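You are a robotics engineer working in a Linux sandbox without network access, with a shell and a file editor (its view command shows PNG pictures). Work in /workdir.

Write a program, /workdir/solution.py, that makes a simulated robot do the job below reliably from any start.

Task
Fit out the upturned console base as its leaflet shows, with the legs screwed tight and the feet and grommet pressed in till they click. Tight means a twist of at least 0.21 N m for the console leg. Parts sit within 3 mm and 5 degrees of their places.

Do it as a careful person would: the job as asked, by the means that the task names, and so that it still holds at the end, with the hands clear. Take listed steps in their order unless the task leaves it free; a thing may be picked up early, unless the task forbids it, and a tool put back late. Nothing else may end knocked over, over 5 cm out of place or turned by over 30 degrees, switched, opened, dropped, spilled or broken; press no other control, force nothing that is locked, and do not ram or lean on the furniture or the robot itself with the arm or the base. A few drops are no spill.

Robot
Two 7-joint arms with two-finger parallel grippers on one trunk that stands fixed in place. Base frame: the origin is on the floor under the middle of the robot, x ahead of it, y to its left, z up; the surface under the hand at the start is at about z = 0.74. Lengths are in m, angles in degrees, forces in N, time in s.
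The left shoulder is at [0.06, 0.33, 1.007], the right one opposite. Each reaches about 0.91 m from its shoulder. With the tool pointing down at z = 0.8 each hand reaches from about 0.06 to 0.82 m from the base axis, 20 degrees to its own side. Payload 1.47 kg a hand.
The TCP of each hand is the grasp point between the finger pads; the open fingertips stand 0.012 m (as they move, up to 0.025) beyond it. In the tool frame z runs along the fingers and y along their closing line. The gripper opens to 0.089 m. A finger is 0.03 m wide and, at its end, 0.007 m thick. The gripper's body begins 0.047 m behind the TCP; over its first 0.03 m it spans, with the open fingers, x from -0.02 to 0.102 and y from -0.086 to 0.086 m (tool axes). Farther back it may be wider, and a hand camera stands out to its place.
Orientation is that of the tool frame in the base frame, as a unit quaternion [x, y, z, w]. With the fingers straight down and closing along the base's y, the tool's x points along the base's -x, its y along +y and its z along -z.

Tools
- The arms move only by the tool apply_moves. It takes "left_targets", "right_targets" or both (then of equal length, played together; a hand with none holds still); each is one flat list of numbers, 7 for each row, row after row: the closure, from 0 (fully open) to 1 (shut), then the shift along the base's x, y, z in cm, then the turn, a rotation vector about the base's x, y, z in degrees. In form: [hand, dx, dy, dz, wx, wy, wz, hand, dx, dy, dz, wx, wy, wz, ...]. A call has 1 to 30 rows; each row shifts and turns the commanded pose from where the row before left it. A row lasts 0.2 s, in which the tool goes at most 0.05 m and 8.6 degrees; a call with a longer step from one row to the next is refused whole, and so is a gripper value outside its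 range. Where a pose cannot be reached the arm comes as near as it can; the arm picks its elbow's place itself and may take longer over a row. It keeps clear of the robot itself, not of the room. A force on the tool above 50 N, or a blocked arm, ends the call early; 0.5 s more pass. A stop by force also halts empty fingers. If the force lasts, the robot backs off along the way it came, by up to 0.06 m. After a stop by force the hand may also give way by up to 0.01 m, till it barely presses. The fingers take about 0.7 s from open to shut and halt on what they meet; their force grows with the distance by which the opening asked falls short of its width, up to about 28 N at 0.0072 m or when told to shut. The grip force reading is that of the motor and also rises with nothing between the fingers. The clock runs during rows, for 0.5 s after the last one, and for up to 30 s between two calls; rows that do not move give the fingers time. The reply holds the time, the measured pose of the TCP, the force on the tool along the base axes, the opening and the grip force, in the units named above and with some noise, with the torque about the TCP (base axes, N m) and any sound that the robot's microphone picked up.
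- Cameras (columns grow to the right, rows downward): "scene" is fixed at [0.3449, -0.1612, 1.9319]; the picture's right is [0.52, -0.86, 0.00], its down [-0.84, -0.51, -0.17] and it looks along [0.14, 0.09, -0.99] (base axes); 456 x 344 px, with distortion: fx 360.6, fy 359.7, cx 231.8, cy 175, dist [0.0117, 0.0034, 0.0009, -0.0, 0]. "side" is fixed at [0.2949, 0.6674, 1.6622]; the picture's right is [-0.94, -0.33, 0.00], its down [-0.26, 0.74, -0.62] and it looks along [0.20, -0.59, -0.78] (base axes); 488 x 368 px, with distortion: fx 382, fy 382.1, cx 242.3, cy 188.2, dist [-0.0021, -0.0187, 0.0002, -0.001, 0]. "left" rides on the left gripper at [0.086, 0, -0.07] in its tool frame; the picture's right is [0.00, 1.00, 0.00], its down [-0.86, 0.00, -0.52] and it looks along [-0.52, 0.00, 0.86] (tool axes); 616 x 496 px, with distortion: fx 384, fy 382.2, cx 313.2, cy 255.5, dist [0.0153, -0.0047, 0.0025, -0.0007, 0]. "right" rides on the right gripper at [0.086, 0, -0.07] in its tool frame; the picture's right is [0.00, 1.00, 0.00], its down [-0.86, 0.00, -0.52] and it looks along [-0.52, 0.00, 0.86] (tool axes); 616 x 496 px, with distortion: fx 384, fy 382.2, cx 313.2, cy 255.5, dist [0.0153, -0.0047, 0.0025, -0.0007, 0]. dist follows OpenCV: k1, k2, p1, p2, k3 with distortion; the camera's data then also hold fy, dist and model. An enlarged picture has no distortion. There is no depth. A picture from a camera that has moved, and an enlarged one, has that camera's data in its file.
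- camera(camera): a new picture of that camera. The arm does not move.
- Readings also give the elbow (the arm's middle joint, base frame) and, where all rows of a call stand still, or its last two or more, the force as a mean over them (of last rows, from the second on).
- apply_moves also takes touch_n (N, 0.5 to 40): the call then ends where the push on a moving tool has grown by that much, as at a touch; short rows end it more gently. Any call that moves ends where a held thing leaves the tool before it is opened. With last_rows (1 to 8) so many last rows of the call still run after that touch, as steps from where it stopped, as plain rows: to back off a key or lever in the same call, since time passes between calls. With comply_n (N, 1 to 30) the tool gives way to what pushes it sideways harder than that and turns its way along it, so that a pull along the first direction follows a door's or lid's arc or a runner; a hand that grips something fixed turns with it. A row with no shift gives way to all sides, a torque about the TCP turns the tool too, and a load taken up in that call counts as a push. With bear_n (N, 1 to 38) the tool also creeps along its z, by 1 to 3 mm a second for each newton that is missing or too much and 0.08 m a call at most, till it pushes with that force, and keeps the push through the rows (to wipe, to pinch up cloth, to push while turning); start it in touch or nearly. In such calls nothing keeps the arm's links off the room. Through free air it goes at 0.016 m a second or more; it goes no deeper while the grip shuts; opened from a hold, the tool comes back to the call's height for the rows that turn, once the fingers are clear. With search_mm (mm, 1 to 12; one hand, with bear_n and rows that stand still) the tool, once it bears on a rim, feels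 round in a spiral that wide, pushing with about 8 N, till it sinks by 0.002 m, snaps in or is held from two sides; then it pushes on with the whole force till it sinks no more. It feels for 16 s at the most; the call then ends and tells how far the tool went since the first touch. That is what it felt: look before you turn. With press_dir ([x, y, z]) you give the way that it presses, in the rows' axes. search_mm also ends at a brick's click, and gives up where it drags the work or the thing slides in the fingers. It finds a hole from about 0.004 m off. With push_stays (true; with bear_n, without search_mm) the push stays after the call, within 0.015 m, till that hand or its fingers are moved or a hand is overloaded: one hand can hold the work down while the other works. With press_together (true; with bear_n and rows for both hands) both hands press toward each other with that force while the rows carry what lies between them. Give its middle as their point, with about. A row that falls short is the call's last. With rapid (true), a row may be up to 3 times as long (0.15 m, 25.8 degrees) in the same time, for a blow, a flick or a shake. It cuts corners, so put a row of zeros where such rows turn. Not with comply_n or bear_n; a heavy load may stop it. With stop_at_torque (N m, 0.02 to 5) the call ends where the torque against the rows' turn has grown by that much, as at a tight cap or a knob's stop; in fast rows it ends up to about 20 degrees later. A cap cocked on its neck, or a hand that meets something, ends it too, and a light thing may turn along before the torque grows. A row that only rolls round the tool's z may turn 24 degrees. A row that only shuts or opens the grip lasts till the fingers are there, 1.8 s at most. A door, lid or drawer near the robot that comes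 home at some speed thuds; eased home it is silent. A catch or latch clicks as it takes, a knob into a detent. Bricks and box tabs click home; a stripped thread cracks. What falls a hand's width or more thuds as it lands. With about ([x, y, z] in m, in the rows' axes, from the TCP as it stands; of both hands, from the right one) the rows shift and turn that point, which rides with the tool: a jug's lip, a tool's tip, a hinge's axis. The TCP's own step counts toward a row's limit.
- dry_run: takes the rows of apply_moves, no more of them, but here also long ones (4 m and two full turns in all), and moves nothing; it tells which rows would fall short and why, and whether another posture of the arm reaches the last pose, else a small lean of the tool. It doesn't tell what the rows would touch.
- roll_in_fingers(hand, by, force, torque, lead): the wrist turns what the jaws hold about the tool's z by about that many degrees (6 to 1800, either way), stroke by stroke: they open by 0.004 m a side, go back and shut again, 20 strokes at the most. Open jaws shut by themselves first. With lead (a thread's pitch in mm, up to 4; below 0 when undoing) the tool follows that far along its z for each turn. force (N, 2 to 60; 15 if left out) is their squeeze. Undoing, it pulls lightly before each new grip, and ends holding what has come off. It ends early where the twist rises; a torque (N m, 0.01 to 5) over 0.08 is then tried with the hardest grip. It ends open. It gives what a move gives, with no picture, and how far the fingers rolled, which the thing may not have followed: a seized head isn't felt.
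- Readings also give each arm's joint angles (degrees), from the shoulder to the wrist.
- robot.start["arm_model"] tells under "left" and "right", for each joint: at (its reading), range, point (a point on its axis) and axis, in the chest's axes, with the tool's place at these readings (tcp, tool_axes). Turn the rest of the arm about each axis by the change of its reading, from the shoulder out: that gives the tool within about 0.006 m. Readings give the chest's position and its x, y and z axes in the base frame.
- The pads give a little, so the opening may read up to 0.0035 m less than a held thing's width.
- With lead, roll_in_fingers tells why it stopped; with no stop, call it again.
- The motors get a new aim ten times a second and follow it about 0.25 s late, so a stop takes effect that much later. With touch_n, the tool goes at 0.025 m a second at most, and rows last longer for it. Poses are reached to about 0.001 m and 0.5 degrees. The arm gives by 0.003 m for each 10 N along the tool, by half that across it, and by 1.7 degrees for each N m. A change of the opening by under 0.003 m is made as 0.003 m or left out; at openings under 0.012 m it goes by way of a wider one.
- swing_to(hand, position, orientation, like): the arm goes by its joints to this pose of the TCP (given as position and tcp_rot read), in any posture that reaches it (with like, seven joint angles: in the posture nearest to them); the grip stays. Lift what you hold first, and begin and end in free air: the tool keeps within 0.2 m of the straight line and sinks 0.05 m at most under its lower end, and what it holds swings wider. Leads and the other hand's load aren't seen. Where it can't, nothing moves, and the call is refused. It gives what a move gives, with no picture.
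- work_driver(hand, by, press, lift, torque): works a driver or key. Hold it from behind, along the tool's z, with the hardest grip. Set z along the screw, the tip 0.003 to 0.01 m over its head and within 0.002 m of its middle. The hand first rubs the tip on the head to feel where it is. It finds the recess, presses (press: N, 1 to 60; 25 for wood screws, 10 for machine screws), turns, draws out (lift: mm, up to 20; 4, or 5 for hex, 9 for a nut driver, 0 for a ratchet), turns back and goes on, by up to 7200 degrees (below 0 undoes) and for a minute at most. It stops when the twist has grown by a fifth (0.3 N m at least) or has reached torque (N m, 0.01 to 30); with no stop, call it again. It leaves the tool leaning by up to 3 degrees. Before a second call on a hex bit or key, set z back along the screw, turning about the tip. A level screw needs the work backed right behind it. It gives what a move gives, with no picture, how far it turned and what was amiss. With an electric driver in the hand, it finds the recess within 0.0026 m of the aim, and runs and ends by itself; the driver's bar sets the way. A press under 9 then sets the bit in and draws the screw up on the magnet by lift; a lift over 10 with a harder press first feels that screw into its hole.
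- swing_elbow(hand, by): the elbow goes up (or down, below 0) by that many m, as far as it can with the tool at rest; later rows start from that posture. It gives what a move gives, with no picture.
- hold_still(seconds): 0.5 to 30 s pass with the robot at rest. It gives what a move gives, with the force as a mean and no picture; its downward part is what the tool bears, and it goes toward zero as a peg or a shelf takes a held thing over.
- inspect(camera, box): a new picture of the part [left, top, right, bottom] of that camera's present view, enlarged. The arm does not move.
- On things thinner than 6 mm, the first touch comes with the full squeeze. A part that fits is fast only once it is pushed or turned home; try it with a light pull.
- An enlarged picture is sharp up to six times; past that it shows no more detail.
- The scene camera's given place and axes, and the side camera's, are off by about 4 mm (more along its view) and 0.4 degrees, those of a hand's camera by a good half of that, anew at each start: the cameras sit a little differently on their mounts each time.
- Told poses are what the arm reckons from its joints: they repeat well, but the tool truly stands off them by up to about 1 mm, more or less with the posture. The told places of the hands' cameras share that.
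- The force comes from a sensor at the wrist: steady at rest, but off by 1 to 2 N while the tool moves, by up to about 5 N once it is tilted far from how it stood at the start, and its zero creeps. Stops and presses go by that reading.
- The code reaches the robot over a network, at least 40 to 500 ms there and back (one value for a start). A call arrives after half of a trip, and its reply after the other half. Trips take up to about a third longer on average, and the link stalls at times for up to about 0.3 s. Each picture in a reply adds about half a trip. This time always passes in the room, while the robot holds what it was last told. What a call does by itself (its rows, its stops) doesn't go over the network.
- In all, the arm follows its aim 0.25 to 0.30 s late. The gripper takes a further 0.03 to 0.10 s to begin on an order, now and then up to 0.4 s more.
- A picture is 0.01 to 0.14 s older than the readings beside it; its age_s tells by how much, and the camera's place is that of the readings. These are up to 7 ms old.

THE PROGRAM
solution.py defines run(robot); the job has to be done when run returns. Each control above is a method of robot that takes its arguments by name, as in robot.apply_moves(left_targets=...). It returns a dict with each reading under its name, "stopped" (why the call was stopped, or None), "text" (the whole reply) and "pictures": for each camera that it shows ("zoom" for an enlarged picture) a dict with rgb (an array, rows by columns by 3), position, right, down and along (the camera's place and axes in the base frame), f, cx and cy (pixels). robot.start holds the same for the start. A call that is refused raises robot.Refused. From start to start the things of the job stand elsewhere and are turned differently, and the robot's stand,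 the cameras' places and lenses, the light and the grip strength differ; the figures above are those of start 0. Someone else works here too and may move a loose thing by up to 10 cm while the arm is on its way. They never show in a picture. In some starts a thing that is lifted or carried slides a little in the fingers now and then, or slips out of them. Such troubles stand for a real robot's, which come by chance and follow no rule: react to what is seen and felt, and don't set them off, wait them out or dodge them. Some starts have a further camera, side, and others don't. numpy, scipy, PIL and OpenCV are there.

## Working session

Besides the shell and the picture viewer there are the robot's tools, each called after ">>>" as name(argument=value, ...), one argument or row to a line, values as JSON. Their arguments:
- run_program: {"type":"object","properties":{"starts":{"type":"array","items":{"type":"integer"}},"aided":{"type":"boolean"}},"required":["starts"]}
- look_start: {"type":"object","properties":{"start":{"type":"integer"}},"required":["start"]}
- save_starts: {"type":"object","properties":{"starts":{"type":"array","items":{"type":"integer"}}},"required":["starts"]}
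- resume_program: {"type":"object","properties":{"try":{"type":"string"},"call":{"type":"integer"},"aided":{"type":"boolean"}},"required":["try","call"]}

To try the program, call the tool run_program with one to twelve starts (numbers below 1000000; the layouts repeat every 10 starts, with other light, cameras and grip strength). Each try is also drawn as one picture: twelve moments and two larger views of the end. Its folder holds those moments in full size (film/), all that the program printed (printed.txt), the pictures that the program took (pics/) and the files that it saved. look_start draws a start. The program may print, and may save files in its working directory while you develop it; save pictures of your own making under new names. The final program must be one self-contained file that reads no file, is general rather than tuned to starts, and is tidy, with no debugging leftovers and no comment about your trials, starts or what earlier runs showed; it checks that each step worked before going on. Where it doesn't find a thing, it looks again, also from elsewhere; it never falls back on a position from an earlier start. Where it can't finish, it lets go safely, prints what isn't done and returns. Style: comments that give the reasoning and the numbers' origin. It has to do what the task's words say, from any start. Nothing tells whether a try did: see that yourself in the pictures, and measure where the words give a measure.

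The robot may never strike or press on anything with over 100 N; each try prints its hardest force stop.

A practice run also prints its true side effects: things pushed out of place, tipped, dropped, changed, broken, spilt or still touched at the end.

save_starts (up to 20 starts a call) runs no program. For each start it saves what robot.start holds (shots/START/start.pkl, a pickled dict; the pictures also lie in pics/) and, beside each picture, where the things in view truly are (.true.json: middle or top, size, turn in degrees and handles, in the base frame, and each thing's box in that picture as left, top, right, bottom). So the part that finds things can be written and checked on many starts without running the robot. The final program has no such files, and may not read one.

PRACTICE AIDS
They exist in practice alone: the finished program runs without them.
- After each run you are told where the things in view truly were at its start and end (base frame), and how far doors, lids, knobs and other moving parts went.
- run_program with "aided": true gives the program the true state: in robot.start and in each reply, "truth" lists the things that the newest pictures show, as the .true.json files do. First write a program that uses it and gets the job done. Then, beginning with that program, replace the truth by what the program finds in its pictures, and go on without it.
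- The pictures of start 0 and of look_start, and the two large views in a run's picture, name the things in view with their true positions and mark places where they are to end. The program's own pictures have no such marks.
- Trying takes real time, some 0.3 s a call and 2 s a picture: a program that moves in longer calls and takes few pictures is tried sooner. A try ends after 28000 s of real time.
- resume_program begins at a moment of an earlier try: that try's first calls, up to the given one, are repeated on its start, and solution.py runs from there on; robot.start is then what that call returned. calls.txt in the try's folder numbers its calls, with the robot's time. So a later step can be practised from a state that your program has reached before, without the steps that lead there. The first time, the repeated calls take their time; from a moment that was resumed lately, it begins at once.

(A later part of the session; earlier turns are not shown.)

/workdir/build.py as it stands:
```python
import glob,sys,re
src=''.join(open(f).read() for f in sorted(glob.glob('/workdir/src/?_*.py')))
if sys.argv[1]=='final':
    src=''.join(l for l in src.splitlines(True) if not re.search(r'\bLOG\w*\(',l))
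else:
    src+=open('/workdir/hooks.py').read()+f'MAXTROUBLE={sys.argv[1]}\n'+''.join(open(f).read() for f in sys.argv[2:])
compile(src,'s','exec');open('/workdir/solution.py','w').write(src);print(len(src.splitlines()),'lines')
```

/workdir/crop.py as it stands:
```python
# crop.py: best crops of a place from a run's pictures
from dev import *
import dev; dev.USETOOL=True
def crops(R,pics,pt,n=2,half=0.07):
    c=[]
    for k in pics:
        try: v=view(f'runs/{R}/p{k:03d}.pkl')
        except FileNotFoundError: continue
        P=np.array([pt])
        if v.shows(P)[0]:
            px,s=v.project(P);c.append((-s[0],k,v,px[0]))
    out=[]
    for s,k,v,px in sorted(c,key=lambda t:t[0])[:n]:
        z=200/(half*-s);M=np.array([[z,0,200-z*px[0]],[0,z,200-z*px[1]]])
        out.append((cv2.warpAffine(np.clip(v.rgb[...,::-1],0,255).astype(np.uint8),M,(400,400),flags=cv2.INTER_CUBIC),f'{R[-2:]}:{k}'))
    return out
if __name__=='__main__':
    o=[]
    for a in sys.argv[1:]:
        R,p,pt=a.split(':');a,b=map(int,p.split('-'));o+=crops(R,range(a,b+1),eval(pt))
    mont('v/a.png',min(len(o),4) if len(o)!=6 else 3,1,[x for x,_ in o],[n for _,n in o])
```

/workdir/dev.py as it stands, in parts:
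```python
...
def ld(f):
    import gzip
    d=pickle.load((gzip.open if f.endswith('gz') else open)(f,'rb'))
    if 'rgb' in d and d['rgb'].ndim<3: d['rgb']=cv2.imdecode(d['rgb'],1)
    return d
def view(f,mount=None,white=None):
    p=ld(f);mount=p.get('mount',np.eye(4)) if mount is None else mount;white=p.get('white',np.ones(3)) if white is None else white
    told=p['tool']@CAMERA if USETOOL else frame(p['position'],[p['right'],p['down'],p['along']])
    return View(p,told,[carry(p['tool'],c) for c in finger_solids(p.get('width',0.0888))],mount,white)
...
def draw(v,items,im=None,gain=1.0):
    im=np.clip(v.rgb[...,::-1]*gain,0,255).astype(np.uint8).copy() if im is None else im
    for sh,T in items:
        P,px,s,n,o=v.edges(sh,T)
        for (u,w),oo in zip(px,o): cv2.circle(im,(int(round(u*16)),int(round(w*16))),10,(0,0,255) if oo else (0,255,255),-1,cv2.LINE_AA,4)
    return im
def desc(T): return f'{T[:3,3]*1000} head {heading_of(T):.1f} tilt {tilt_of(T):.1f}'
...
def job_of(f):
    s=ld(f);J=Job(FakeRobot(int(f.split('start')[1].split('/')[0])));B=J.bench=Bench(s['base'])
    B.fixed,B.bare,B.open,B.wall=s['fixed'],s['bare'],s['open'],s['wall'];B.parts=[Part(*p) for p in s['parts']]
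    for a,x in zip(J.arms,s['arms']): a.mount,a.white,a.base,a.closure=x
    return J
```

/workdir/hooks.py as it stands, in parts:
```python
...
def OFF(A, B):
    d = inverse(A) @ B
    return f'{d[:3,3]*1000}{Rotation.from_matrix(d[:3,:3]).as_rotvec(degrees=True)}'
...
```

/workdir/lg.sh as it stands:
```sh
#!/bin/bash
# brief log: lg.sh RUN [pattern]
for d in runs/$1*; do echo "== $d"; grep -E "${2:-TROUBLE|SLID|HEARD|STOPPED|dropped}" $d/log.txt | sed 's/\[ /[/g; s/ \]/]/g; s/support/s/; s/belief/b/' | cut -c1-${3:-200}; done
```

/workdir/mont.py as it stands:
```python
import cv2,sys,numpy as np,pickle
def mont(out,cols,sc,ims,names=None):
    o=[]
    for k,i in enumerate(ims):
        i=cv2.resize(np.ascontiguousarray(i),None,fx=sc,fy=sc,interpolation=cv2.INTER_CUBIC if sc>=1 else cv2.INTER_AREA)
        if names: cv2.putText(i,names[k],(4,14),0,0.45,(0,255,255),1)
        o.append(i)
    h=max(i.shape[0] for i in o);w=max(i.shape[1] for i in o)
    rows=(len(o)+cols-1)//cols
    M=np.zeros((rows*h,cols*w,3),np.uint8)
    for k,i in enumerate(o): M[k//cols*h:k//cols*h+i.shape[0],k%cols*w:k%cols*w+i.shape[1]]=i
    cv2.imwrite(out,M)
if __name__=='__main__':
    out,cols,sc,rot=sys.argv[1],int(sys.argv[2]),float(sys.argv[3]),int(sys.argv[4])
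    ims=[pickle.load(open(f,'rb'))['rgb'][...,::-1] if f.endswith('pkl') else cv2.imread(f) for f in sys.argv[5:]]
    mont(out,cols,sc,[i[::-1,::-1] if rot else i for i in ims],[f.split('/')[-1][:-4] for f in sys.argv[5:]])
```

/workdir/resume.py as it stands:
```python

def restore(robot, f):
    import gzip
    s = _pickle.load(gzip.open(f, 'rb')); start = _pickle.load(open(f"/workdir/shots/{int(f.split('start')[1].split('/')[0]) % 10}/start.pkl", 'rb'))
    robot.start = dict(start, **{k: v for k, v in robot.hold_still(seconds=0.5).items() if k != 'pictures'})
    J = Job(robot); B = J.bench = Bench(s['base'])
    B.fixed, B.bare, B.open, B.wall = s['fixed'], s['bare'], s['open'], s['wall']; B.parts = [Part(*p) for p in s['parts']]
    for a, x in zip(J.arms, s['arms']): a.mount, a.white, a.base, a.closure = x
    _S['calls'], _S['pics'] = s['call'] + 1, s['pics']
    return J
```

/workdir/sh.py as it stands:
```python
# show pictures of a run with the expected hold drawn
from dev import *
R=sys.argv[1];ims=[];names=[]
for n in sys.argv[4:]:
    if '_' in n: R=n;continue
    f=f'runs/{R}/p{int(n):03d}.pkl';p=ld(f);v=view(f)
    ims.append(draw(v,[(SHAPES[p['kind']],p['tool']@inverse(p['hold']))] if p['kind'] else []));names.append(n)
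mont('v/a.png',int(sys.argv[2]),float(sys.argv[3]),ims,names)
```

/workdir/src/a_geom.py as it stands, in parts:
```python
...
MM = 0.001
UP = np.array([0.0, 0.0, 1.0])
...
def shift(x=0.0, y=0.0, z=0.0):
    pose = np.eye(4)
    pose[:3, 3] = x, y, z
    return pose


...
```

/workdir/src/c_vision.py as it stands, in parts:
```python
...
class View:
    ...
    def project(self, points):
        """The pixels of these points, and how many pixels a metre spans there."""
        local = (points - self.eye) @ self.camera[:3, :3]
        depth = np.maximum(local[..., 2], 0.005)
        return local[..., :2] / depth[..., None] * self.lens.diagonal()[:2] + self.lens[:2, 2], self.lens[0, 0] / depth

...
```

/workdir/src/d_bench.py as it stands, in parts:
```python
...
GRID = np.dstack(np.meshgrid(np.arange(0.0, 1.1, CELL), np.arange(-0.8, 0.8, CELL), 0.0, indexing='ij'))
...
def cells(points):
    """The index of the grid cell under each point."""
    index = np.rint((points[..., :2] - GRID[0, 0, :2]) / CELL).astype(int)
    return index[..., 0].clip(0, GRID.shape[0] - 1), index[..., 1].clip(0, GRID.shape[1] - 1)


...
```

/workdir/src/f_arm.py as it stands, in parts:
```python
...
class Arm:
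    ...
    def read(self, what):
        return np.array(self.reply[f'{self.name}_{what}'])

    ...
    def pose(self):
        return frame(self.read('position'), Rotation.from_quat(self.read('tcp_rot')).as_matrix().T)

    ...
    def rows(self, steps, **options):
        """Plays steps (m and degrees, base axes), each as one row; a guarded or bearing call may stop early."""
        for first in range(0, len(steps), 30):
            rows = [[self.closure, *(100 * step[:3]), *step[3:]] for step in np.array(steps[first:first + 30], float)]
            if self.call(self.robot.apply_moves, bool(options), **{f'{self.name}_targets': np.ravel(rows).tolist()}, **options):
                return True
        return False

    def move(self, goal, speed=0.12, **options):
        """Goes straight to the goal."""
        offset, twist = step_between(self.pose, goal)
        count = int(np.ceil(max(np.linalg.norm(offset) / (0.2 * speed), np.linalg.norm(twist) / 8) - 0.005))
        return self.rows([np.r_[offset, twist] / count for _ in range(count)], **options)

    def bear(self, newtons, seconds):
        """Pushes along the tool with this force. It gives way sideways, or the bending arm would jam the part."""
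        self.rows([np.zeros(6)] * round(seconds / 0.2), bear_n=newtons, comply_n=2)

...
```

```bash
cd /workdir && ./lg.sh 019_start51 . 150 | awk '($1+0>=360 && $1+0<=400)||($1+0>=540 && $1+0<=560)';  ./lg.sh 019_start54 . 150 | awk '($1+0>=290 && $1+0<=320)'; ./lg.sh 019_start56 . 150 | awk '($1+0>=230 && $1+0<=260)||($1+0>=1570 && $1+0<=1640)'; ./lg.sh 019_start52 . 150 | awk '($1+0>=1170 && $1+0<=1230)';  ./lg.sh 019_start59 'base|calib' 150
```

```text
369s c292 p45 study [878.5 -390.7 750.5] h136.5 t0.1 s 0.84 b 0.89
371s c295 p46 study [878.3 -390.7 750.6] h136.5 t0.1 s 0.86 b 0.91
371s c295 p46 choose near left plate right [878.3 -390.7 750.6] h136.5 t0.0 onto_bench cost 10.2 w38/48 bite-4 pitch-45 lean45 slope0 h137 1
376s c298 p46 grip 38.0 [0.5 -0.9 0.1][-0. -0.1 -0.] [0.2 -0.1 -0.3]
379s c301 p47 hold [-0.6 0.3 -0.5][0. -0. 0.1] s 0.92
379s c301 p47 TROUBLE there is no free spot for the plate < persist fill deliver set_down
549s c442 p70 study [767.8 -139.5 756.3] h-153.2 t89.9 s 0.89 b 0.82
551s c445 p71 study [767.7 -139.4 756.5] h-153.1 t89.9 s 0.89 b 0.78
551s c445 p71 choose far right leg right [767.7 -139.4 756.5] h-153.1 t90.0 into_other_hand cost 15.5 w32/52 bite7 pitch90 lean15 slope15 h117 3
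559s c451 p71 TROUBLE the fingers met something on their way to the leg < persist fill deliver pick_up close_on
293s c239 p40 study [753. -0.5 750.6] h-130.9 t1.6 s 0.97 b 0.80
297s c242 p41 study [753.1 -0.6 750.9] h-130.6 t0.8 s 0.96 b 0.79
297s c242 p41 choose grommet left [753.1 -0.6 750.9] h52.1 t0.0 onto_bench cost 6.1 w44/64 bite12 pitch15 lean15 slope0 h-38 1
303s c245 p41 grip 43.1 [-1. -0.1 0.5][0.4 0. 0.2] [0.1 0.5 -0.4]
305s c248 p42 hold [0. -0.1 -0.1][-0. 0. -0.3] s 0.94
305s c248 p42 TROUBLE there is no free spot for the grommet < persist fill deliver set_down
244s c177 p28 insert [7.3 4.5 10.5][0.2 1. -1.8] [2.2 -3.7 8.7] []
245s c178 p28 TROUBLE the right arm does not reach [0.6 0. 0.8] < persist fill deliver insert bring travel
253s c184 p29 hold [0. 0. 0.1][0. -0. -0.3] s 0.46
253s c184 p29 SLID [-0.6 0. -2.5][0.1 -12.2 -0.8] s 0.91
259s c186 p29 set down [0.5 0.1 -0.][-0.1 0.2 -0.] True
1577s c880 p137 study [339.5 -21. 770.9] h-29.2 t0.9 s 0.84 b 0.73
1579s c883 p138 study [339.4 -21.1 770.9] h-29.2 t0.9 s 0.85 b 0.75
1579s c883 p138 choose near plinth left [339.4 -21.1 770.9] h-29.2 t0.0 into_seat cost -1.2 w12/32 bite14 pitch0 lean0 slope0 h-29 1
1584s c886 p138 grip 11.9 [0. 0.7 0.1][0. 0.1 0.] [0.5 0.3 0.]
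1588s c889 p139 hold [-0.3 0.3 -0.1][-0. -0. -0.2] s 0.88
1594s c895 p140 hold [-0.2 0.3 0.3][-0. -0. 0.2] s 0.85
1599s c897 p140 insert [-0.1 -0.3 37.7][-0.3 0. 0.3] [0.2 -0.1 -1.6] []
1604s c898 p140 insert [-0.7 0.1 32.1][1.8 -3.1 0.] [-1.6 2.3 4.7] []
1608s c902 p141 hold [0.1 0.4 -0.1][0. 0. 0.] s 0.85
1611s c904 p141 insert [-0.1 0.1 49.1][-0.1 0.4 0.1] [0. -0.2 -1.7] []
1618s c905 p141 insert [-0.2 0.3 32.2][1.9 -2.8 0.] [-2. 2.7 4.6] []
1621s c909 p142 hold [0.1 0.2 -0.4][0. 0. -0.] s 0.84
1625s c911 p142 insert [0.1 0.3 48.4][0.1 0.1 0.1] [0.1 -0.1 -1.5] []
1631s c912 p142 insert [-0.3 0.2 32.3][2.1 -2.6 0.1] [-2.5 3.4 4.6] []
1633s c913 p142 TROUBLE the plinth does not go into its seat < persist fill deliver insert
1640s c919 p143 hold [0.1 0.1 -0.5][0. 0. 0.] s 0.88
1174s c596 p88 study [620.2 -582.5 775.8] h0.3 t1.1 s 0.86 b 0.77
1177s c599 p89 study [620. -582.7 775.9] h0.2 t1.4 s 0.85 b 0.74
1177s c599 p89 choose far plinth right [620. -582.7 775.9] h0.2 t0.0 into_seat cost -0.9 w12/22 bite14 pitch0 lean0 slope0 h0 1
1182s c602 p89 grip 12.0 [-0.6 0.1 0.1][-0.1 -0.1 0.3] [-1.9 0. -0.3]
1184s c605 p90 hold [0.1 -0. -0.4][-0. 0. -0.3] s 0.88
1191s c611 p91 hold [-0.1 0.1 -0.2][0. 0. 0.1] s 0.83
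1195s c613 p91 insert [-0.6 -0.2 37.6][-0.1 -0.1 -0.3] [-1.3 -0.1 -0.2] []
1201s c614 p91 insert [-0.6 -0.3 37.2][0.6 -0.1 -0.3] [-0.9 -0.3 4.3] []
1204s c618 p92 hold [-0. 0.1 0.2][-0. -0. -0.] s 0.84
1209s c620 p92 insert [-0.4 0.3 37.7][0.2 -0. -0.2] [-1.4 -0.2 0.1] []
1214s c621 p92 insert [-0.4 0.1 37.4][0.5 -0. -0.2] [-1.7 -0.9 4.9] []
1218s c625 p93 hold [0. 0.1 -0.1][-0. 0. 0.1] s 0.83
1222s c627 p93 insert [-0.5 -0.1 37.8][-0.2 0.1 -0.1] [-1.2 -0.3 -0.5] []
1227s c628 p93 insert [-0.3 -0.2 36.9][1. -0.1 -0.1] [-0.7 -0.4 4.3] []
1229s c629 p93 TROUBLE the plinth does not go into its seat < persist fill deliver insert
== runs/019_start59
23s c15 p1 base [588.9 -16.5 770.] h0.1 t0.1 0.82 0.8
61s c45 p6 calibrated left [585.3 -18.8 769.5] h0.2 t0.0 mount [0.7 3.2 2.8] h-0.1 t0.3 5 0.14 True
103s c78 p11 calibrated right [585.3 -20.7 768.9] h0.1 t0.0 mount [-0. 1.7 -5.4] h-0.0 t0.1 1 0.08 True
103s c78 p11 TROUBLE the right arm cannot make out where the base is < persist <lambda> prepare calibrate
127s c95 p12 base [585. -18.7 769.3] h0.2 t0.2 0.82 0.8
166s c125 p17 calibrated left [585.4 -19. 769.5] h0.1 t0.0 mount [1.7 3.1 2.8] h-0.1 t0.1 5 0.16 True
208s c158 p22 calibrated right [584. -20.3 768.7] h0.2 t0.0 mount [0.1 1.3 -6.] h-0.2 t0.1 5 0.2 True
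```

```bash
cd /workdir && ./lg.sh 019_start56 . 150 | awk '($1+0>=190 && $1+0<=246)' | grep -v found; awk '$1>=446 && $1<=452' runs/019_start51/mycalls.txt | cut -c1-210;  awk '$1>=172 && $1<=179' runs/019_start56/mycalls.txt | cut -c1-350; cat runs/01[69]*/log.txt | grep -A3 -E "grip 1[12]\." | grep insert | awk '{print $7}' | cut -d']' -f1 | tr '\n' ' '; sed -i 's/^from dev import \*/import dev;dev.USETOOL=True\nfrom dev import */' sh.py; python sh.py 019_start56 3 0.8 25 26 28 29 019_start51 70 71
```

```text
190s c156 p25 grip 43.9 [0.2 0.2 -0.2][0.1 -0.4 0.] [0. -0.4 0.1]
193s c159 p26 hold [-0.6 0. 0.1][-0. 0. -0.] s 0.87
201s c165 p27 hold [-0.1 -0.1 0.1][-0. 0. 0.] s 0.91
204s c167 p27 insert [-1. -0.5 12.4][0.2 -0. -0.1] [0.3 0.3 0.4] []
208s c168 p27 insert [-1.4 -1.1 12.3][-0.3 0.1 -0.2] [-0.3 -0.9 5.2] []
216s c169 p27 insert [2.9 2.6 5.8][-0.4 -1.1 0.1] [0.6 0.7 0.4] []
219s c173 p28 hold [-0.1 -0. -0.][0. -0. 0.] s 0.43
219s c173 p28 SLID [-0.7 -0.2 -1.8][0. 18.3 0.1] s 0.87
222s c175 p28 insert [0.8 1.7 28.][-0. 0.3 0.] [0.1 0.2 -0.1] []
227s c176 p28 insert [4.5 5.2 14.][-0.3 0.3 0.1] [1.3 0.4 5.6] []
244s c177 p28 insert [7.3 4.5 10.5][0.2 1. -1.8] [2.2 -3.7 8.7] []
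245s c178 p28 TROUBLE the right arm does not reach [0.6 0. 0.8] < persist fill deliver insert bring travel
446 553.1 right {'right_targets': 2} [ 751.5 -108.2  843.4] h117.2 t149.9 w 52.0 F [-0.5  0.  -1.2] [ 26.  66.   1.  40. -32.  76. -82.] 
447 554.2 right swing [ 753.  -119.8  859.6] h119.9 t166.7 w 52.0 F [ 0.2 -0.6 -0.6] [ 19.  55.   2.  54. -14.  64. -95.] 
448 555.4 right swing [ 758.6 -156.9  846.2] h116.7 t164.9 w 52.0 F [-0.1 -0.1 -0.8] [  12.   46.    2.   74.    3.   45. -106.] 
449 556.5 right {'seconds': 0.5} [ 758.7 -157.6  846.7] h116.9 t165.0 w 52.0 F [ 0.6 -0.1 -0.7] [  12.   46.    2.   74.    3.   45. -106.] 
450 557.5 right {'right_targets': 2} [ 758.8 -157.6  816.8] h116.9 t165.0 w 52.0 F [ 0.3 -0.2 -0.4] [  12.   49.    2.   74.    3.   42. -106.] 
451 559.3 right {'right_targets': 9, 'touch_n': 4} [ 762.8 -154.2  801.2] h116.8 t164.8 w 52.0 F [0.4 0.7 0.5] [  12.   51.    2.   73.    3.   41. -106.] ["stopped in row 6 (right hand): the force on the tool 
452 561.7 right {'right_targets': 9, 'touch_n': 15} [ 751.7 -160.8  843.3] h116.8 t165.1 w 52.0 F [ 0.2  0.  -0.7] [  11.   45.    2.   76.    3.   44. -106.] 
172 219.3 right {'seconds': 0.5} [585.5  30.  824.3] h29.8 t179.8 w 43.9 F [ 0.2 -0.2 -0.2] [33. 41.  2. 82. -1. 57.  5.] 
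174 221.4 right {'right_targets': 3} [588.9  31.2 821.1] h29.8 t161.9 w 43.9 F [ 0.2 -0.1 -0.4] [ 35.  73.  -6.  23.   7. 102.   3.] 
175 222.3 right {'right_targets': 12, 'touch_n': 3} [589.2  31.  821.9] h29.8 t162.0 w 43.9 F [ 0.1  0.2 -0.1] [ 35.  73.  -6.  24.   7. 102.   3.] 
176 226.8 right {'right_targets': 19, 'bear_n': 6, 'comply_n': 2} [584.7  28.5 807.9] h29.9 t162.1 w 43.9 F [1.3 0.4 5.6] [36. 65. -7. 40.  7. 92.  2.] 
177 243.6 right {'right_targets': 5, 'bear_n': 8, 'search_mm': 3} [582.   30.  804.4] h27.7 t162.2 w 43.9 F [ 2.2 -3.7  8.7] [37. 64. -7. 42.  7. 91.  4.] ['the right tool went since the first touch: [-0.0027, 0.0015, -0.0033]']
178 244.9 right {'right_targets': 3} [578.8  32.5 815.7] h28.9 t162.0 w 43.9 F [ 0.4 -0.3 -0.1] [37. 64. -6. 42.  7. 93.  3.] 
179 247.4 right {'right_targets': 9, 'touch_n': 15} [579.4  32.4 860.8] h28.9 t162.0 w 43.9 F [ 0.4  0.  -0.2] [ 36.  65.  -6.  32.   6. 101.   4.] 
0.1 9.2 -0.2 1.2 43.3 -0.4 -0.8 -0.2 0.3 0.7 1.1 4.2 -0.3 0. 36.2 0.6 0.6 0.2 -0.1 0.7 37.6 48.8 -0.3 37.1 0. 36.9 37.6 0.2 34.8 37.7 37. 48.5 -0.6 slipped 7.1 -0.2 slipped 
```

View /workdir/v/a.png

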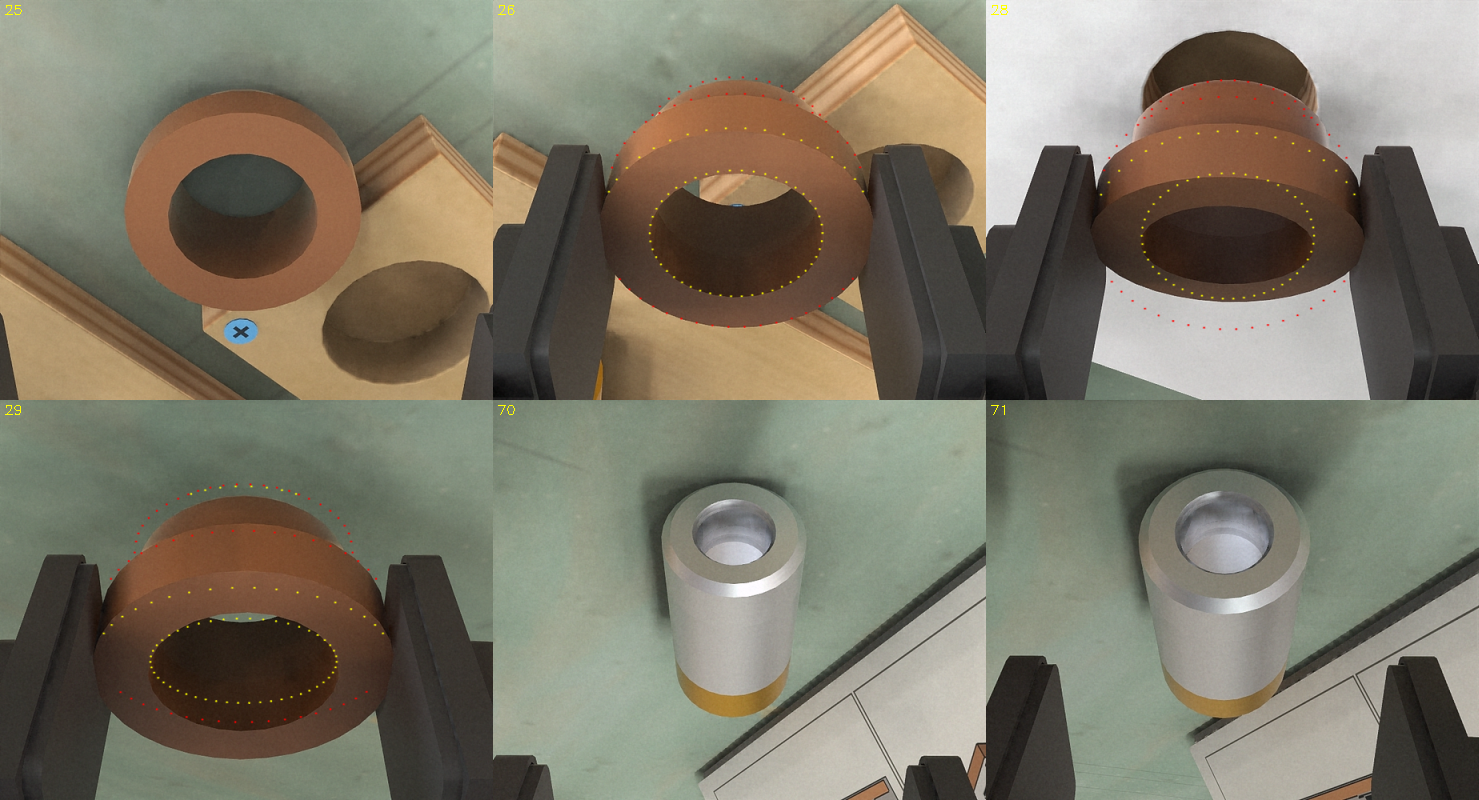

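```bash
cd /workdir && cat > t8.py <<'E'
import dev;dev.USETOOL=True
from dev import *
J=job_of('runs/019_start51/state451.gz');B=J.bench
for y in (-0.3,-0.2,-0.14,0,0.05): print(y,[(round(x,3),round(float(B.fixed[cells(np.array([x,y]))]-B.level),3)) for x in np.arange(0.79,0.87,0.01)])
ims=[]
for k in (14,20,70,71):
    v=view(f'runs/019_start51/p{k:03d}.pkl');im=draw(v,[])
    P=GRID[::3,::5]+B.fixed[::3,::5,None]*UP;P=P[(P[...,0]>0.75)&(P[...,2]>B.level+0.002)&(P[...,2]<1.1)]
    for u in v.project(P)[0]: cv2.circle(im,tuple(np.clip(u,-999,9999).astype(int).tolist()),1,(0,0,255),-1)
    ims.append(im);print(desc(ld(f'runs/019_start51/p{k:03d}.pkl')['tool']))
s=ld('shots/1/start.pkl')['pictures']
for c in ('scene','side'):
    if c in s: ims.append(cv2.resize(s[c]['rgb'][...,::-1],(616,496)))
mont('v/a.png',3,0.85,ims)
E
python t8.py
```

```text
-0.3 [(np.float64(0.79), 0.0), (np.float64(0.8), 0.0), (np.float64(0.81), 0.0), (np.float64(0.82), 0.0), (np.float64(0.83), 0.0), (np.float64(0.84), 0.0), (np.float64(0.85), 0.0), (np.float64(0.86), 0.0)]
-0.2 [(np.float64(0.79), 0.0), (np.float64(0.8), 0.0), (np.float64(0.81), 0.0), (np.float64(0.82), 0.0), (np.float64(0.83), 0.011), (np.float64(0.84), 0.03), (np.float64(0.85), 0.049), (np.float64(0.86), 0.068)]
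-0.14 [(np.float64(0.79), 0.0), (np.float64(0.8), 0.0), (np.float64(0.81), 0.0), (np.float64(0.82), 0.0), (np.float64(0.83), 0.011), (np.float64(0.84), 0.03), (np.float64(0.85), 0.049), (np.float64(0.86), 0.068)]
0 [(np.float64(0.79), 0.0), (np.float64(0.8), 0.0), (np.float64(0.81), 0.0), (np.float64(0.82), 0.0), (np.float64(0.83), 0.015), (np.float64(0.84), 0.034), (np.float64(0.85), 0.053), (np.float64(0.86), 0.072)]
0.05 [(np.float64(0.79), 0.0), (np.float64(0.8), 0.0), (np.float64(0.81), 0.0), (np.float64(0.82), 0.0), (np.float64(0.83), 0.015), (np.float64(0.84), 0.034), (np.float64(0.85), 0.053), (np.float64(0.86), 0.072)]
[ 660.2    0.3 1049.9] head 0.0 tilt 155.0
[ 660.1 -239.9 1050. ] head -0.1 tilt 155.0
[740.9 -88.  847.8] head 117.4 tilt 150.1
[ 751.5 -108.4  809.8] head 117.2 tilt 149.8
```

View /workdir/v/a.png

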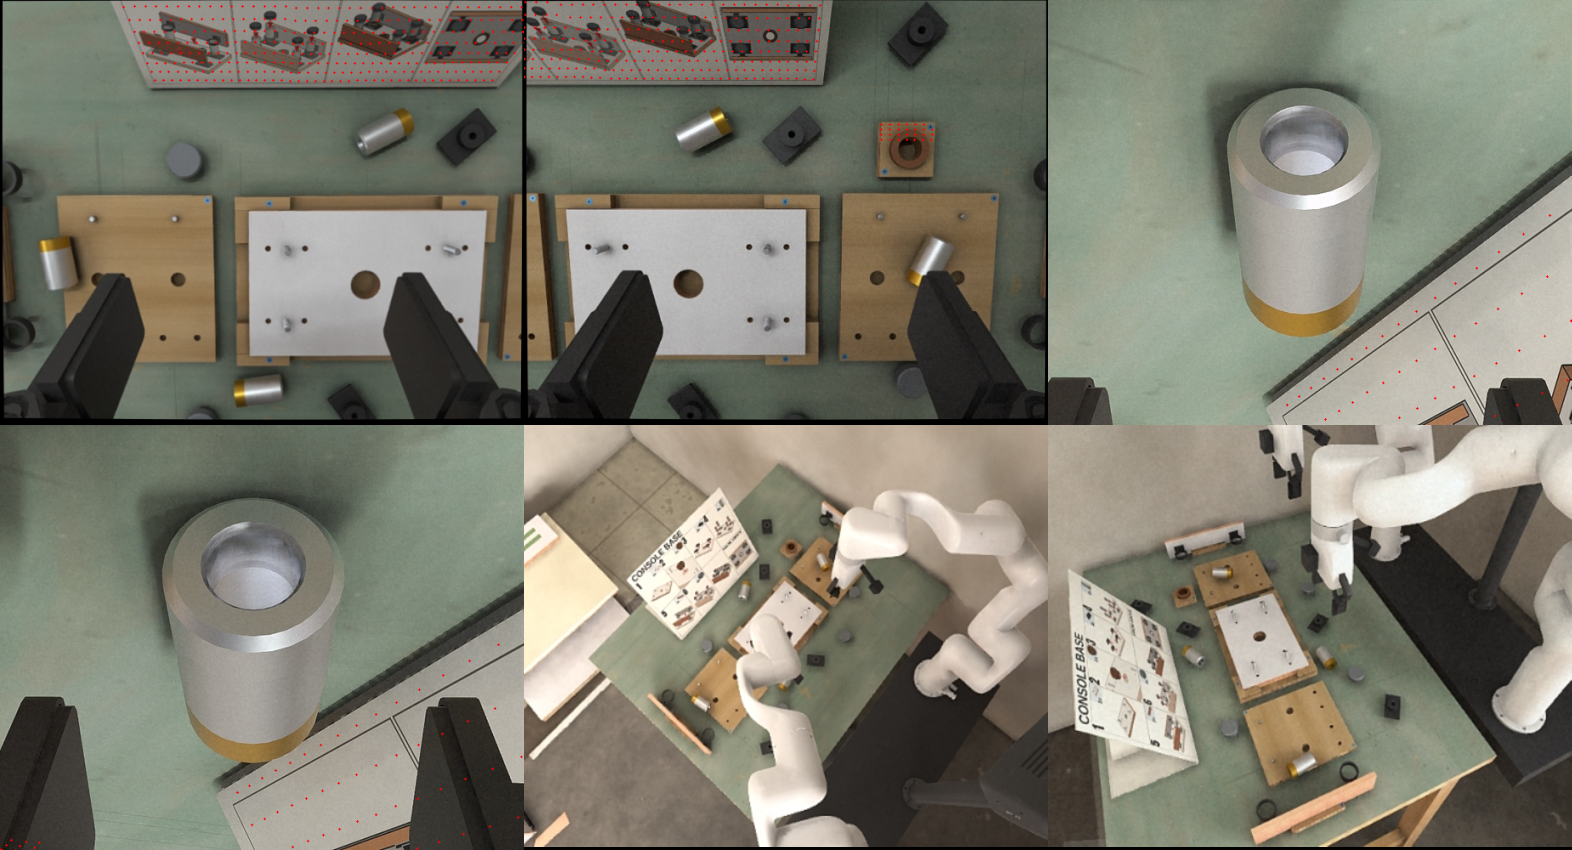

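```bash
cd /workdir && ./lg.sh 019_start51 'found leg' 100 | tail -8; for s in 54 58 59 47; do ./lg.sh 019_start$s 'plinth' 130 | awk '$1+0>1380' | head -12; done
```

```text
463s c380 p60 found leg 0.68 [766.9 -138.6 755.2] h-152.8 t90.0
463s c380 p60 found leg 0.7 [439. 9.3 756.6] h7.7 t90.0
463s c380 p60 found leg 0.64 [610.8 -408.4 768.3] h63.5 t90.0
463s c380 p60 found leg 0.52 [612.2 246. 767.7] h-80.0 t90.0
640s c531 p85 found leg 0.7 [748.2 -202.9 755.] h-176.3 t90.0
640s c531 p85 found leg 0.72 [439.3 9.2 755.8] h7.1 t90.0
640s c531 p85 found leg 0.64 [613.1 249.2 768.6] h-83.0 t94.2
640s c531 p85 found leg 0.63 [610.9 -408.6 768.] h63.9 t90.0
1583s c916 p147 choose far plinth right [619.7 -482.5 773.8] h-0.1 t0.0 into_seat cost -0.5 w12/22 bite14 pitch0 lean0 slope0 h-0 
1600s c929 p149 choose far plinth right [619.5 -482.6 775.] h0.1 t0.0 into_seat cost -0.4 w12/22 bite14 pitch0 lean0 slope0 h0 1
1607s c933 p149 TROUBLE the plinth slipped out of the right hand < persist fill deliver pick_up move rows call
1691s c1009 p162 found plinth 0.69 [619.9 442.6 774.8] h-180.0 t0.0
1691s c1009 p162 dropped plinth 0.7 [620. 442.6 774.6] h-180.0 t0.2
1761s c1073 p174 found plinth 0.69 [619.9 442.6 774.8] h-180.0 t0.0
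1761s c1073 p174 dropped plinth 0.64 [619. 443.5 771.7] h-179.8 t0.8
1761s c1073 p174 choose far plinth left [619.9 442.6 774.8] h-180.0 t0.0 onto_bench cost 3.9 w12/32 bite14 pitch0 lean0 slope0 h0 
1776s c1085 p176 choose far plinth left [620. 442.8 774.7] h180.0 t0.0 onto_bench cost 4.0 w12/32 bite14 pitch0 lean0 slope0 h-0 3
1802s c1103 p178 choose far plinth right [320. -60. 770.9] h120.0 t0.0 into_seat cost -1.1 w12/32 bite14 pitch0 lean0 slope0 h120 
1815s c1115 p180 choose far plinth right [319.6 -61.3 770.7] h120.2 t0.0 into_seat cost -1.0 w12/32 bite14 pitch0 lean0 slope0 h12
1844s c1134 p183 DONE far plinth
1459s c681 p106 choose far plinth right [682.8 -434.6 771.2] h-173.1 t0.0 into_seat cost -1.9 w12/32 bite14 pitch0 lean0 slope0 h7
1472s c690 p108 choose far plinth right [682.7 -434.2 771.3] h-173.2 t0.0 into_seat cost -1.9 w12/32 bite14 pitch0 lean0 slope0 h7
1484s c697 p109 TROUBLE the plinth slipped out of the right hand < persist fill deliver insert bring travel move rows call
1580s c772 p122 found plinth 0.74 [717.1 421.7 770.7] h-163.7 t0.0
1580s c772 p122 dropped plinth 0.74 [717.1 421.7 770.7] h-163.7 t0.3
1660s c836 p134 found plinth 0.68 [717. 422.1 770.2] h-163.7 t0.0
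1660s c836 p134 found plinth 0.47 [682.8 -414.8 778.2] h1.0 t151.2
1660s c836 p134 dropped plinth 0.4 [640.9 -417.8 777.3] h-1.3 t155.0
1660s c836 p134 choose far plinth left [717. 422.1 770.2] h-163.7 t0.0 onto_bench cost 4.3 w12/32 bite14 pitch0 lean0 slope0 h16 3
1683s c848 p136 choose far plinth left [717.7 421.5 770.8] h-163.6 t0.0 onto_bench cost 4.4 w12/32 bite14 pitch0 lean0 slope0 h16 
1713s c866 p138 choose far plinth right [380. -100. 771.2] h120.0 t0.0 into_seat cost -1.1 w12/32 bite14 pitch0 lean0 slope0 h120 
1731s c878 p140 choose far plinth right [380.9 -99.6 771.1] h119.7 t0.0 into_seat cost -1.1 w12/32 bite14 pitch0 lean0 slope0 h120
1384s c725 p111 choose far plinth right [619.2 -482.5 773.7] h0.2 t0.0 into_seat cost -0.4 w12/22 bite14 pitch0 lean0 slope0 h0 1
1411s c743 p114 DONE far plinth
1411s c743 p114 choose near plinth left [619.1 443.3 774.2] h-179.8 t0.0 into_seat cost -2.1 w12/32 bite14 pitch0 lean0 slope0 h0 
1424s c755 p116 choose near plinth left [619.6 443.2 774.7] h-180.0 t0.0 into_seat cost -2.0 w12/32 bite14 pitch0 lean0 slope0 h0 
1435s c763 p117 TROUBLE the plinth slipped out of the left hand < persist fill deliver insert bring travel swing swing swing_to ca
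1580s c902 p142 dropped plinth 0.52 [668. -17.8 797.2] h-89.7 t177.2
1580s c902 p142 dropped plinth 0.41 [665.3 -27.4 800.3] h-89.6 t179.4
1580s c902 p142 TROUBLE no plinth is to be seen < persist fill deliver pick_up choose
1661s c976 p155 dropped plinth 0.46 [665.8 -18.9 796.8] h90.5 t0.6
1661s c976 p155 dropped plinth 0.46 [665.8 -18.7 796.3] h90.5 t0.7
1661s c976 p155 dropped plinth 0.44 [665.8 -21.4 796.9] h-89.6 t179.9
1733s c1040 p167 dropped plinth 0.49 [667.3 -18.9 799.8] h-89.8 t178.5
1390s c799 p123 choose far plinth right [619.8 -482.4 774.9] h0.1 t0.0 into_seat cost -0.4 w12/22 bite14 pitch0 lean0 slope0 h0 1
1396s c803 p123 TROUBLE the plinth slipped out of the right hand < persist fill deliver pick_up move rows call
1468s c879 p136 found plinth 0.75 [620.4 442.4 775.2] h179.9 t0.0
1468s c879 p136 found plinth 0.71 [622.5 -483.1 774.6] h-0.1 t0.0
1468s c879 p136 choose far plinth right [622.5 -483.1 774.6] h-0.1 t0.0 into_seat cost 1.5 w12/22 bite14 pitch0 lean0 slope0 h-0 3
1479s c888 p138 choose far plinth right [622.3 -482.9 775.2] h0.1 t0.0 into_seat cost 1.6 w12/22 bite14 pitch0 lean0 slope0 h0 1
1508s c907 p141 DONE far plinth
1508s c907 p141 choose near plinth left [620.4 442.4 775.2] h179.9 t0.0 into_seat cost -2.1 w12/32 bite14 pitch0 lean0 slope0 h-0 
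1522s c920 p143 choose near plinth left [620.2 442.6 775.3] h179.9 t0.0 into_seat cost -2.0 w12/32 bite14 pitch0 lean0 slope0 h-0 
1549s c939 p146 DONE near plinth
```

```bash
cd /workdir && cat > t8.py <<'E'
from crop import *
o=crops('019_start54',range(150,175),(0.636,-0.443,0.78),4,0.17)+crops('019_start58',range(110,135),(0.69,-0.43,0.772),4,0.17)+crops('019_start59',range(118,143),(0.626,0.387,0.779),4,0.17)
mont('v/a.png',4,1,[x for x,_ in o],[n for _,n in o])
E
python t8.py
```

```text
(no output)
```

View /workdir/v/a.png

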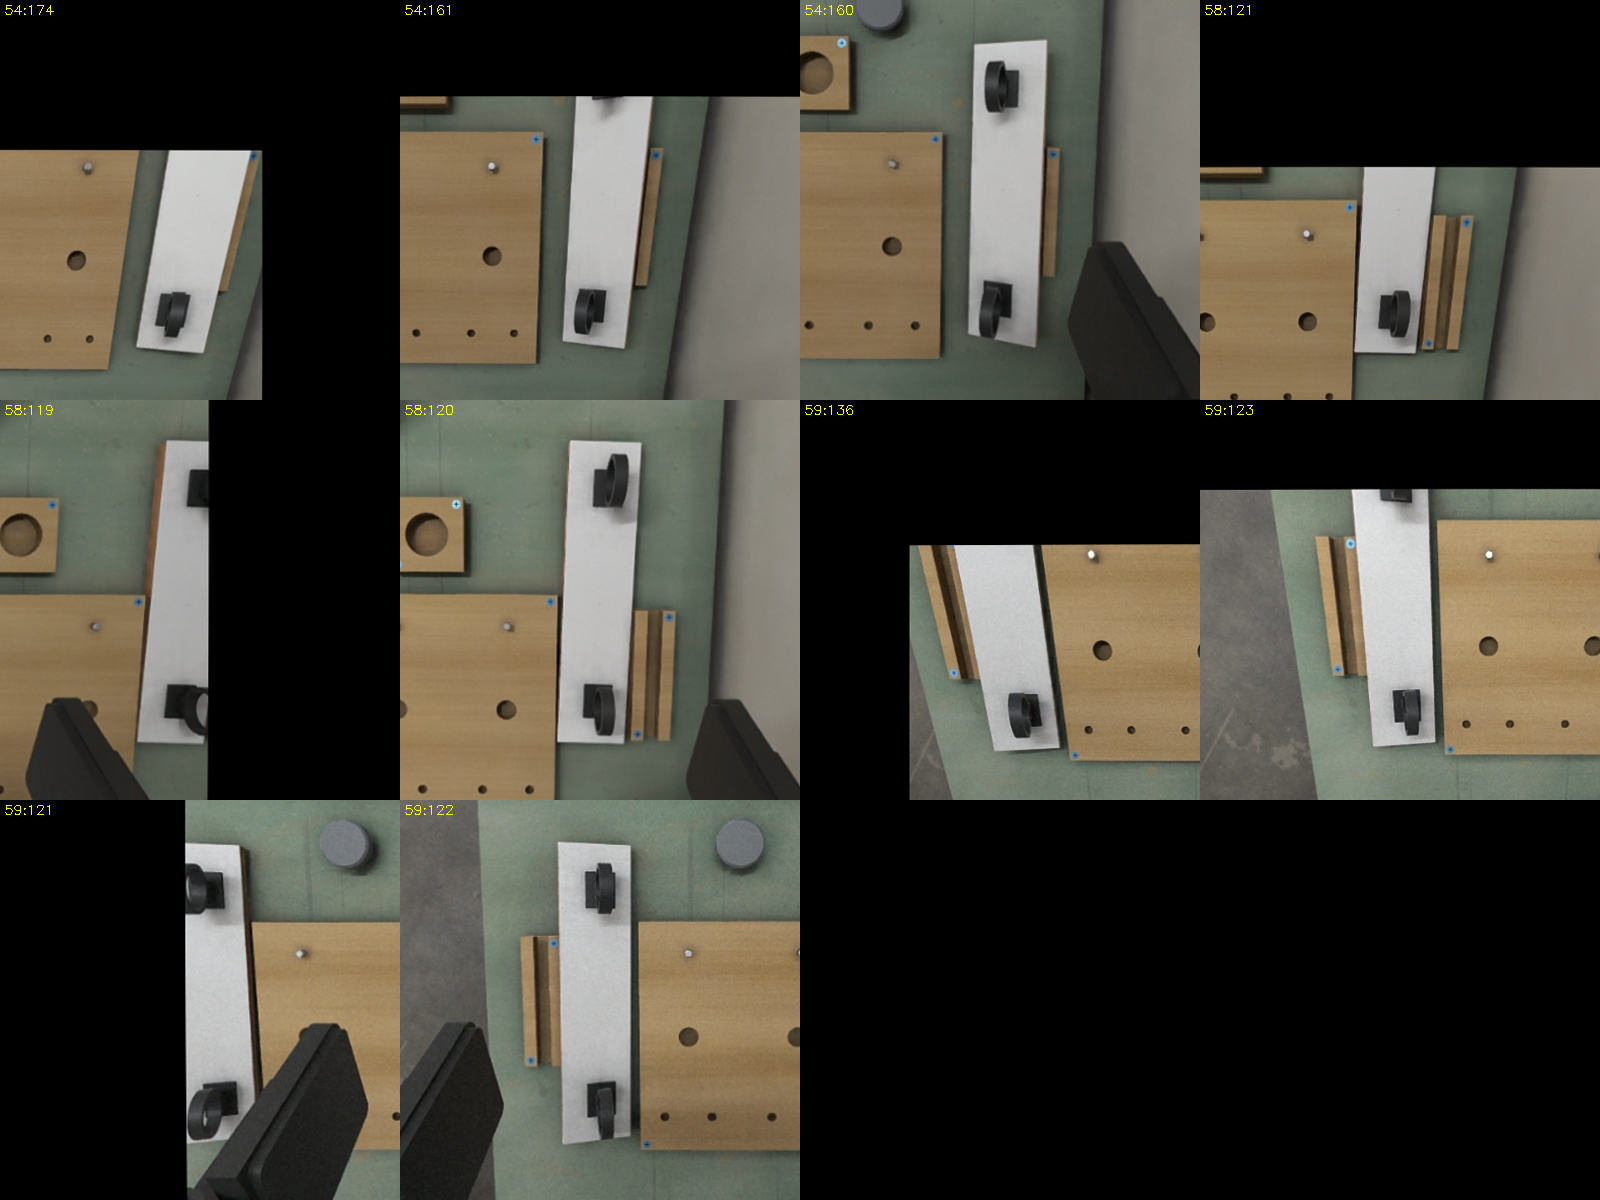

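```bash
cd /workdir && cat > ins.py <<'E'
import glob,re,sys,collections
S=collections.defaultdict(list)
for f in sorted(sum((glob.glob(f'runs/{r}*/log.txt') for r in sys.argv[1:]),[])):
    seq=[];kind=None
    for l in open(f):
        w=l.split()
        if len(w)<4: continue
        if w[3]=='choose': kind=[k for k in('grommet','plate','leg','plinth','foot') if k in l][0]
        if w[3]=='insert': seq.append([float(x) for x in re.findall(r'\[(.*?)\]',l)[0].split()])
        elif seq: S[kind,len(seq)].append((f[5:16],seq));seq=[]
for k in sorted(S):
    print(k,len(S[k]))
    if k[1]>2 or (k[1]==2 and k[0]!='plinth'):
        print('   ',' | '.join(' '.join(f'{a:.1f},{b:.1f},{c:.0f}' for a,b,c in s) for n,s in S[k][:14]))
E
python ins.py 016 019
cat > x.py <<'E'
def run(robot):
    J = restore(robot, '/workdir/runs/019_start52/state629.gz'); arm = J.arms[1]
    arm.closure = 1; P = arm.pose
    def show(n): print(n, OFF(P, arm.pose), arm.read('force'), arm.read('ft_torque')*100, (arm.reply['stopped'] or '')[:30])
    def wiggle(n, r, yaw):
        a = np.linspace(0, 4*np.pi, 21); e = np.sin(a/4)
        pts = np.c_[r*MM*e*np.cos(a), r*MM*e*np.sin(a), 0*a, 0*a, 0*a, yaw*np.sin(1.5*a)]
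        arm.rows(np.diff(pts, axis=0), bear_n=n); show(f'wiggle {n} {r} {yaw}')
    for act in [lambda: wiggle(3, 1, 0.5), lambda: wiggle(3, 1.5, 0), lambda: (arm.bear(12, 2), show('bear 12')), lambda: wiggle(3, 0, 1)]*3:
        arm.move(shift(z=0.008) @ P, speed=0.02)
        arm.move(shift(z=-0.012) @ P, speed=0.012, touch_n=3); show('down')
        if arm.pose[2,3] > P[2,3]-0.004: act()
E
python build.py 4 resume.py x.py; grep "^620 " runs/019_start52/calls.txt;  grep "^620 " runs/019_start52/mycalls.txt | cut -c1-50
```

```text
('foot', 1) 27
('foot', 2) 26
    0.2,-0.1,7 0.1,-0.2,2 | 0.0,-0.5,7 0.2,-0.2,-1 | -0.5,0.2,8 -0.9,0.1,2 | -0.7,0.2,7 -0.8,-0.2,2 | -0.0,0.1,8 0.1,0.0,2 | -0.7,0.1,8 -0.5,-0.5,2 | 0.1,-0.5,9 0.6,-0.2,2 | 0.1,-0.1,8 -0.1,-0.1,2 | 0.1,-0.2,8 -0.1,0.1,2 | 0.3,0.4,8 -0.1,0.7,2 | 0.2,0.1,8 -0.1,0.8,2 | 0.0,0.4,8 -0.4,0.5,2 | 0.0,-0.2,9 0.2,-1.9,2 | 0.4,0.4,9 -0.1,-0.9,2
('foot', 3) 7
    -0.2,0.5,9 -0.1,0.6,9 0.7,-0.5,2 | -0.3,0.2,8 -0.3,0.3,9 0.0,-0.3,2 | 0.1,-0.1,9 0.2,-0.2,9 -0.4,0.4,2 | -0.0,0.0,8 -0.2,-0.0,8 -0.0,0.7,1 | 0.3,0.2,8 0.3,0.3,8 0.5,-0.9,2 | -0.2,-0.0,9 -0.1,-0.1,9 0.6,-0.2,2 | 0.3,-0.1,9 0.1,-0.1,9 0.1,0.8,2
('grommet', 1) 14
('grommet', 2) 6
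    -0.0,-0.2,10 -0.1,-0.8,1 | 0.2,0.2,11 -0.3,-0.2,2 | -0.4,0.1,12 0.0,-0.2,2 | 0.0,0.4,12 0.8,-0.2,2 | 0.4,0.1,11 0.2,-0.1,2 | 0.1,0.2,12 0.3,0.6,2
('grommet', 3) 2
    -1.0,-0.5,12 -1.4,-1.1,12 2.9,2.6,6 | 0.8,1.7,28 4.5,5.2,14 7.3,4.5,10
('leg', 1) 47
('leg', 2) 14
    0.4,-0.4,9 -0.3,-0.4,5 | -0.2,0.4,9 -0.1,0.4,5 | 0.2,-0.0,9 -0.0,0.3,5 | -0.6,-0.3,10 -0.3,-0.1,5 | 0.2,0.5,9 -0.2,0.4,6 | 0.1,0.3,9 0.6,-0.2,5 | 0.8,-0.1,10 0.8,1.2,5 | 0.3,-0.5,9 1.3,-1.0,5 | -0.5,0.5,9 -0.2,0.1,6 | -0.2,0.3,9 -0.4,0.6,5 | 0.3,-0.1,9 0.0,-0.1,6 | 0.1,0.1,10 0.1,0.1,5 | -0.4,0.1,10 0.2,0.1,6 | 0.5,0.1,10 0.5,0.9,5
('leg', 3) 15
    -0.2,-0.5,10 -0.3,-0.7,10 -0.1,-0.2,6 | 0.2,-0.3,10 0.3,-0.6,10 0.2,1.6,5 | 0.3,-0.6,10 0.3,-0.7,10 0.1,0.8,5 | -0.4,-0.4,10 -0.4,-0.5,10 0.7,1.1,5 | -0.4,-0.7,10 -0.2,-0.9,10 -0.4,0.8,5 | -0.5,-0.0,10 -1.1,-0.1,10 0.7,-1.2,5 | 0.2,0.0,10 0.1,0.1,10 -0.2,-0.2,5 | -0.3,-0.5,10 -0.3,-0.7,10 1.5,0.8,5 | -0.1,-0.1,10 -0.4,-0.1,10 1.8,0.5,5 | 0.5,0.1,10 0.6,0.0,10 0.6,-0.3,5 | -0.2,0.0,10 -0.6,-0.1,10 1.5,0.3,5 | -0.5,-0.6,10 -0.7,-0.3,10 1.2,0.3,5 | -0.1,-0.2,10 -0.1,-0.1,10 -1.7,1.4,5 | -0.0,-0.3,14 0.2,-0.5,14 -1.2,0.9,9
('plate', 1) 16
('plate', 2) 29
    -0.5,0.1,5 -0.6,-0.4,-1 | 0.2,-0.3,18 0.4,-0.1,-0 | -0.5,0.3,5 -0.4,0.4,-1 | 0.5,-0.3,23 0.3,-0.6,1 | -0.3,0.4,9 -0.4,0.4,0 | -0.5,0.9,5 -0.5,0.8,-1 | -0.2,-0.1,23 -0.2,0.0,0 | -0.5,0.1,18 -0.6,0.5,-0 | -0.0,-0.1,7 0.4,-0.8,1 | -0.2,0.4,5 -1.0,-0.6,1 | 0.5,-0.3,18 0.2,-0.4,-0 | -0.0,0.1,23 1.0,0.0,-0 | -0.4,0.3,6 -0.4,-0.0,0 | -0.2,-0.0,6 -0.4,0.5,-0
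('plate', 3) 21
    -0.2,-0.9,24 -0.3,-0.2,6 -0.5,-0.2,-0 | 0.5,-0.3,24 1.3,-0.9,24 -0.4,-0.5,-1 | 0.1,0.3,23 0.2,0.3,23 -0.8,1.1,-0 | 0.1,-0.1,23 -0.2,0.1,23 0.7,1.2,-1 | 0.1,-0.0,22 0.2,0.2,5 -0.3,-0.2,1 | -0.0,0.4,6 0.3,0.4,6 0.8,0.8,-1 | 0.1,-0.4,23 0.0,-0.4,19 0.0,1.6,-1 | -0.0,0.7,24 -0.1,0.7,24 0.6,-1.5,-1 | -0.3,-0.9,23 -0.1,-1.0,23 -2.0,0.9,-1 | 0.2,-0.7,24 0.5,-1.2,24 0.1,1.6,-1 | -0.2,0.3,23 -0.2,0.3,23 0.0,0.5,-0 | 0.5,-0.2,24 0.7,-1.2,24 0.3,1.3,-0 | -0.3,-0.4,6 -0.5,-0.2,6 -0.3,0.2,-0 | 0.1,-0.2,24 0.4,-1.4,24 -0.4,1.3,-0
('plate', 4) 10
    0.1,0.6,22 0.3,0.5,5 0.2,0.0,5 0.1,-0.2,-1 | 0.1,0.3,18 0.1,0.4,6 0.3,0.1,7 0.5,0.4,-0 | 0.4,-0.1,6 0.5,-0.3,6 0.6,0.0,5 0.2,-0.6,1 | 0.4,-0.4,22 0.2,-0.1,6 -0.1,-0.6,6 0.4,0.3,-0 | -0.1,0.3,23 0.7,0.3,6 0.7,0.2,6 0.4,-0.2,-0 | 0.0,-0.2,23 -0.7,-0.7,22 0.7,0.1,5 0.4,-0.2,-1 | 0.3,0.4,23 0.8,0.8,13 -0.2,0.0,5 -0.3,0.5,-1 | -0.0,0.2,24 -0.2,0.4,6 -0.5,0.5,6 -0.0,1.3,0 | 0.1,0.2,23 -0.6,1.0,15 0.1,0.5,5 -0.5,0.9,0 | -1.3,-0.6,24 -1.4,-1.0,23 1.2,2.4,6 0.6,2.6,0
('plate', 5) 2
    0.6,0.2,23 1.1,-0.4,23 -2.1,-0.6,3 -1.3,-0.7,3 -1.1,-1.5,-1 | -0.2,-0.1,23 0.3,-0.1,6 -0.2,0.2,6 -0.0,-0.1,6 0.0,0.2,1
('plate', 6) 2
    -0.4,-0.8,24 -0.2,-1.1,24 0.7,1.2,6 0.9,0.7,6 0.6,1.2,5 1.4,1.0,0 | -0.3,-0.3,24 -0.3,-1.5,24 -1.0,2.2,6 -1.1,2.1,6 -0.8,1.9,6 -1.0,1.4,6
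('plinth', 1) 15
('plinth', 2) 35
1564 lines
620 1208.7 s apply_moves
620 1208.7 right {'right_targets': 29, 'touch_n': 
```

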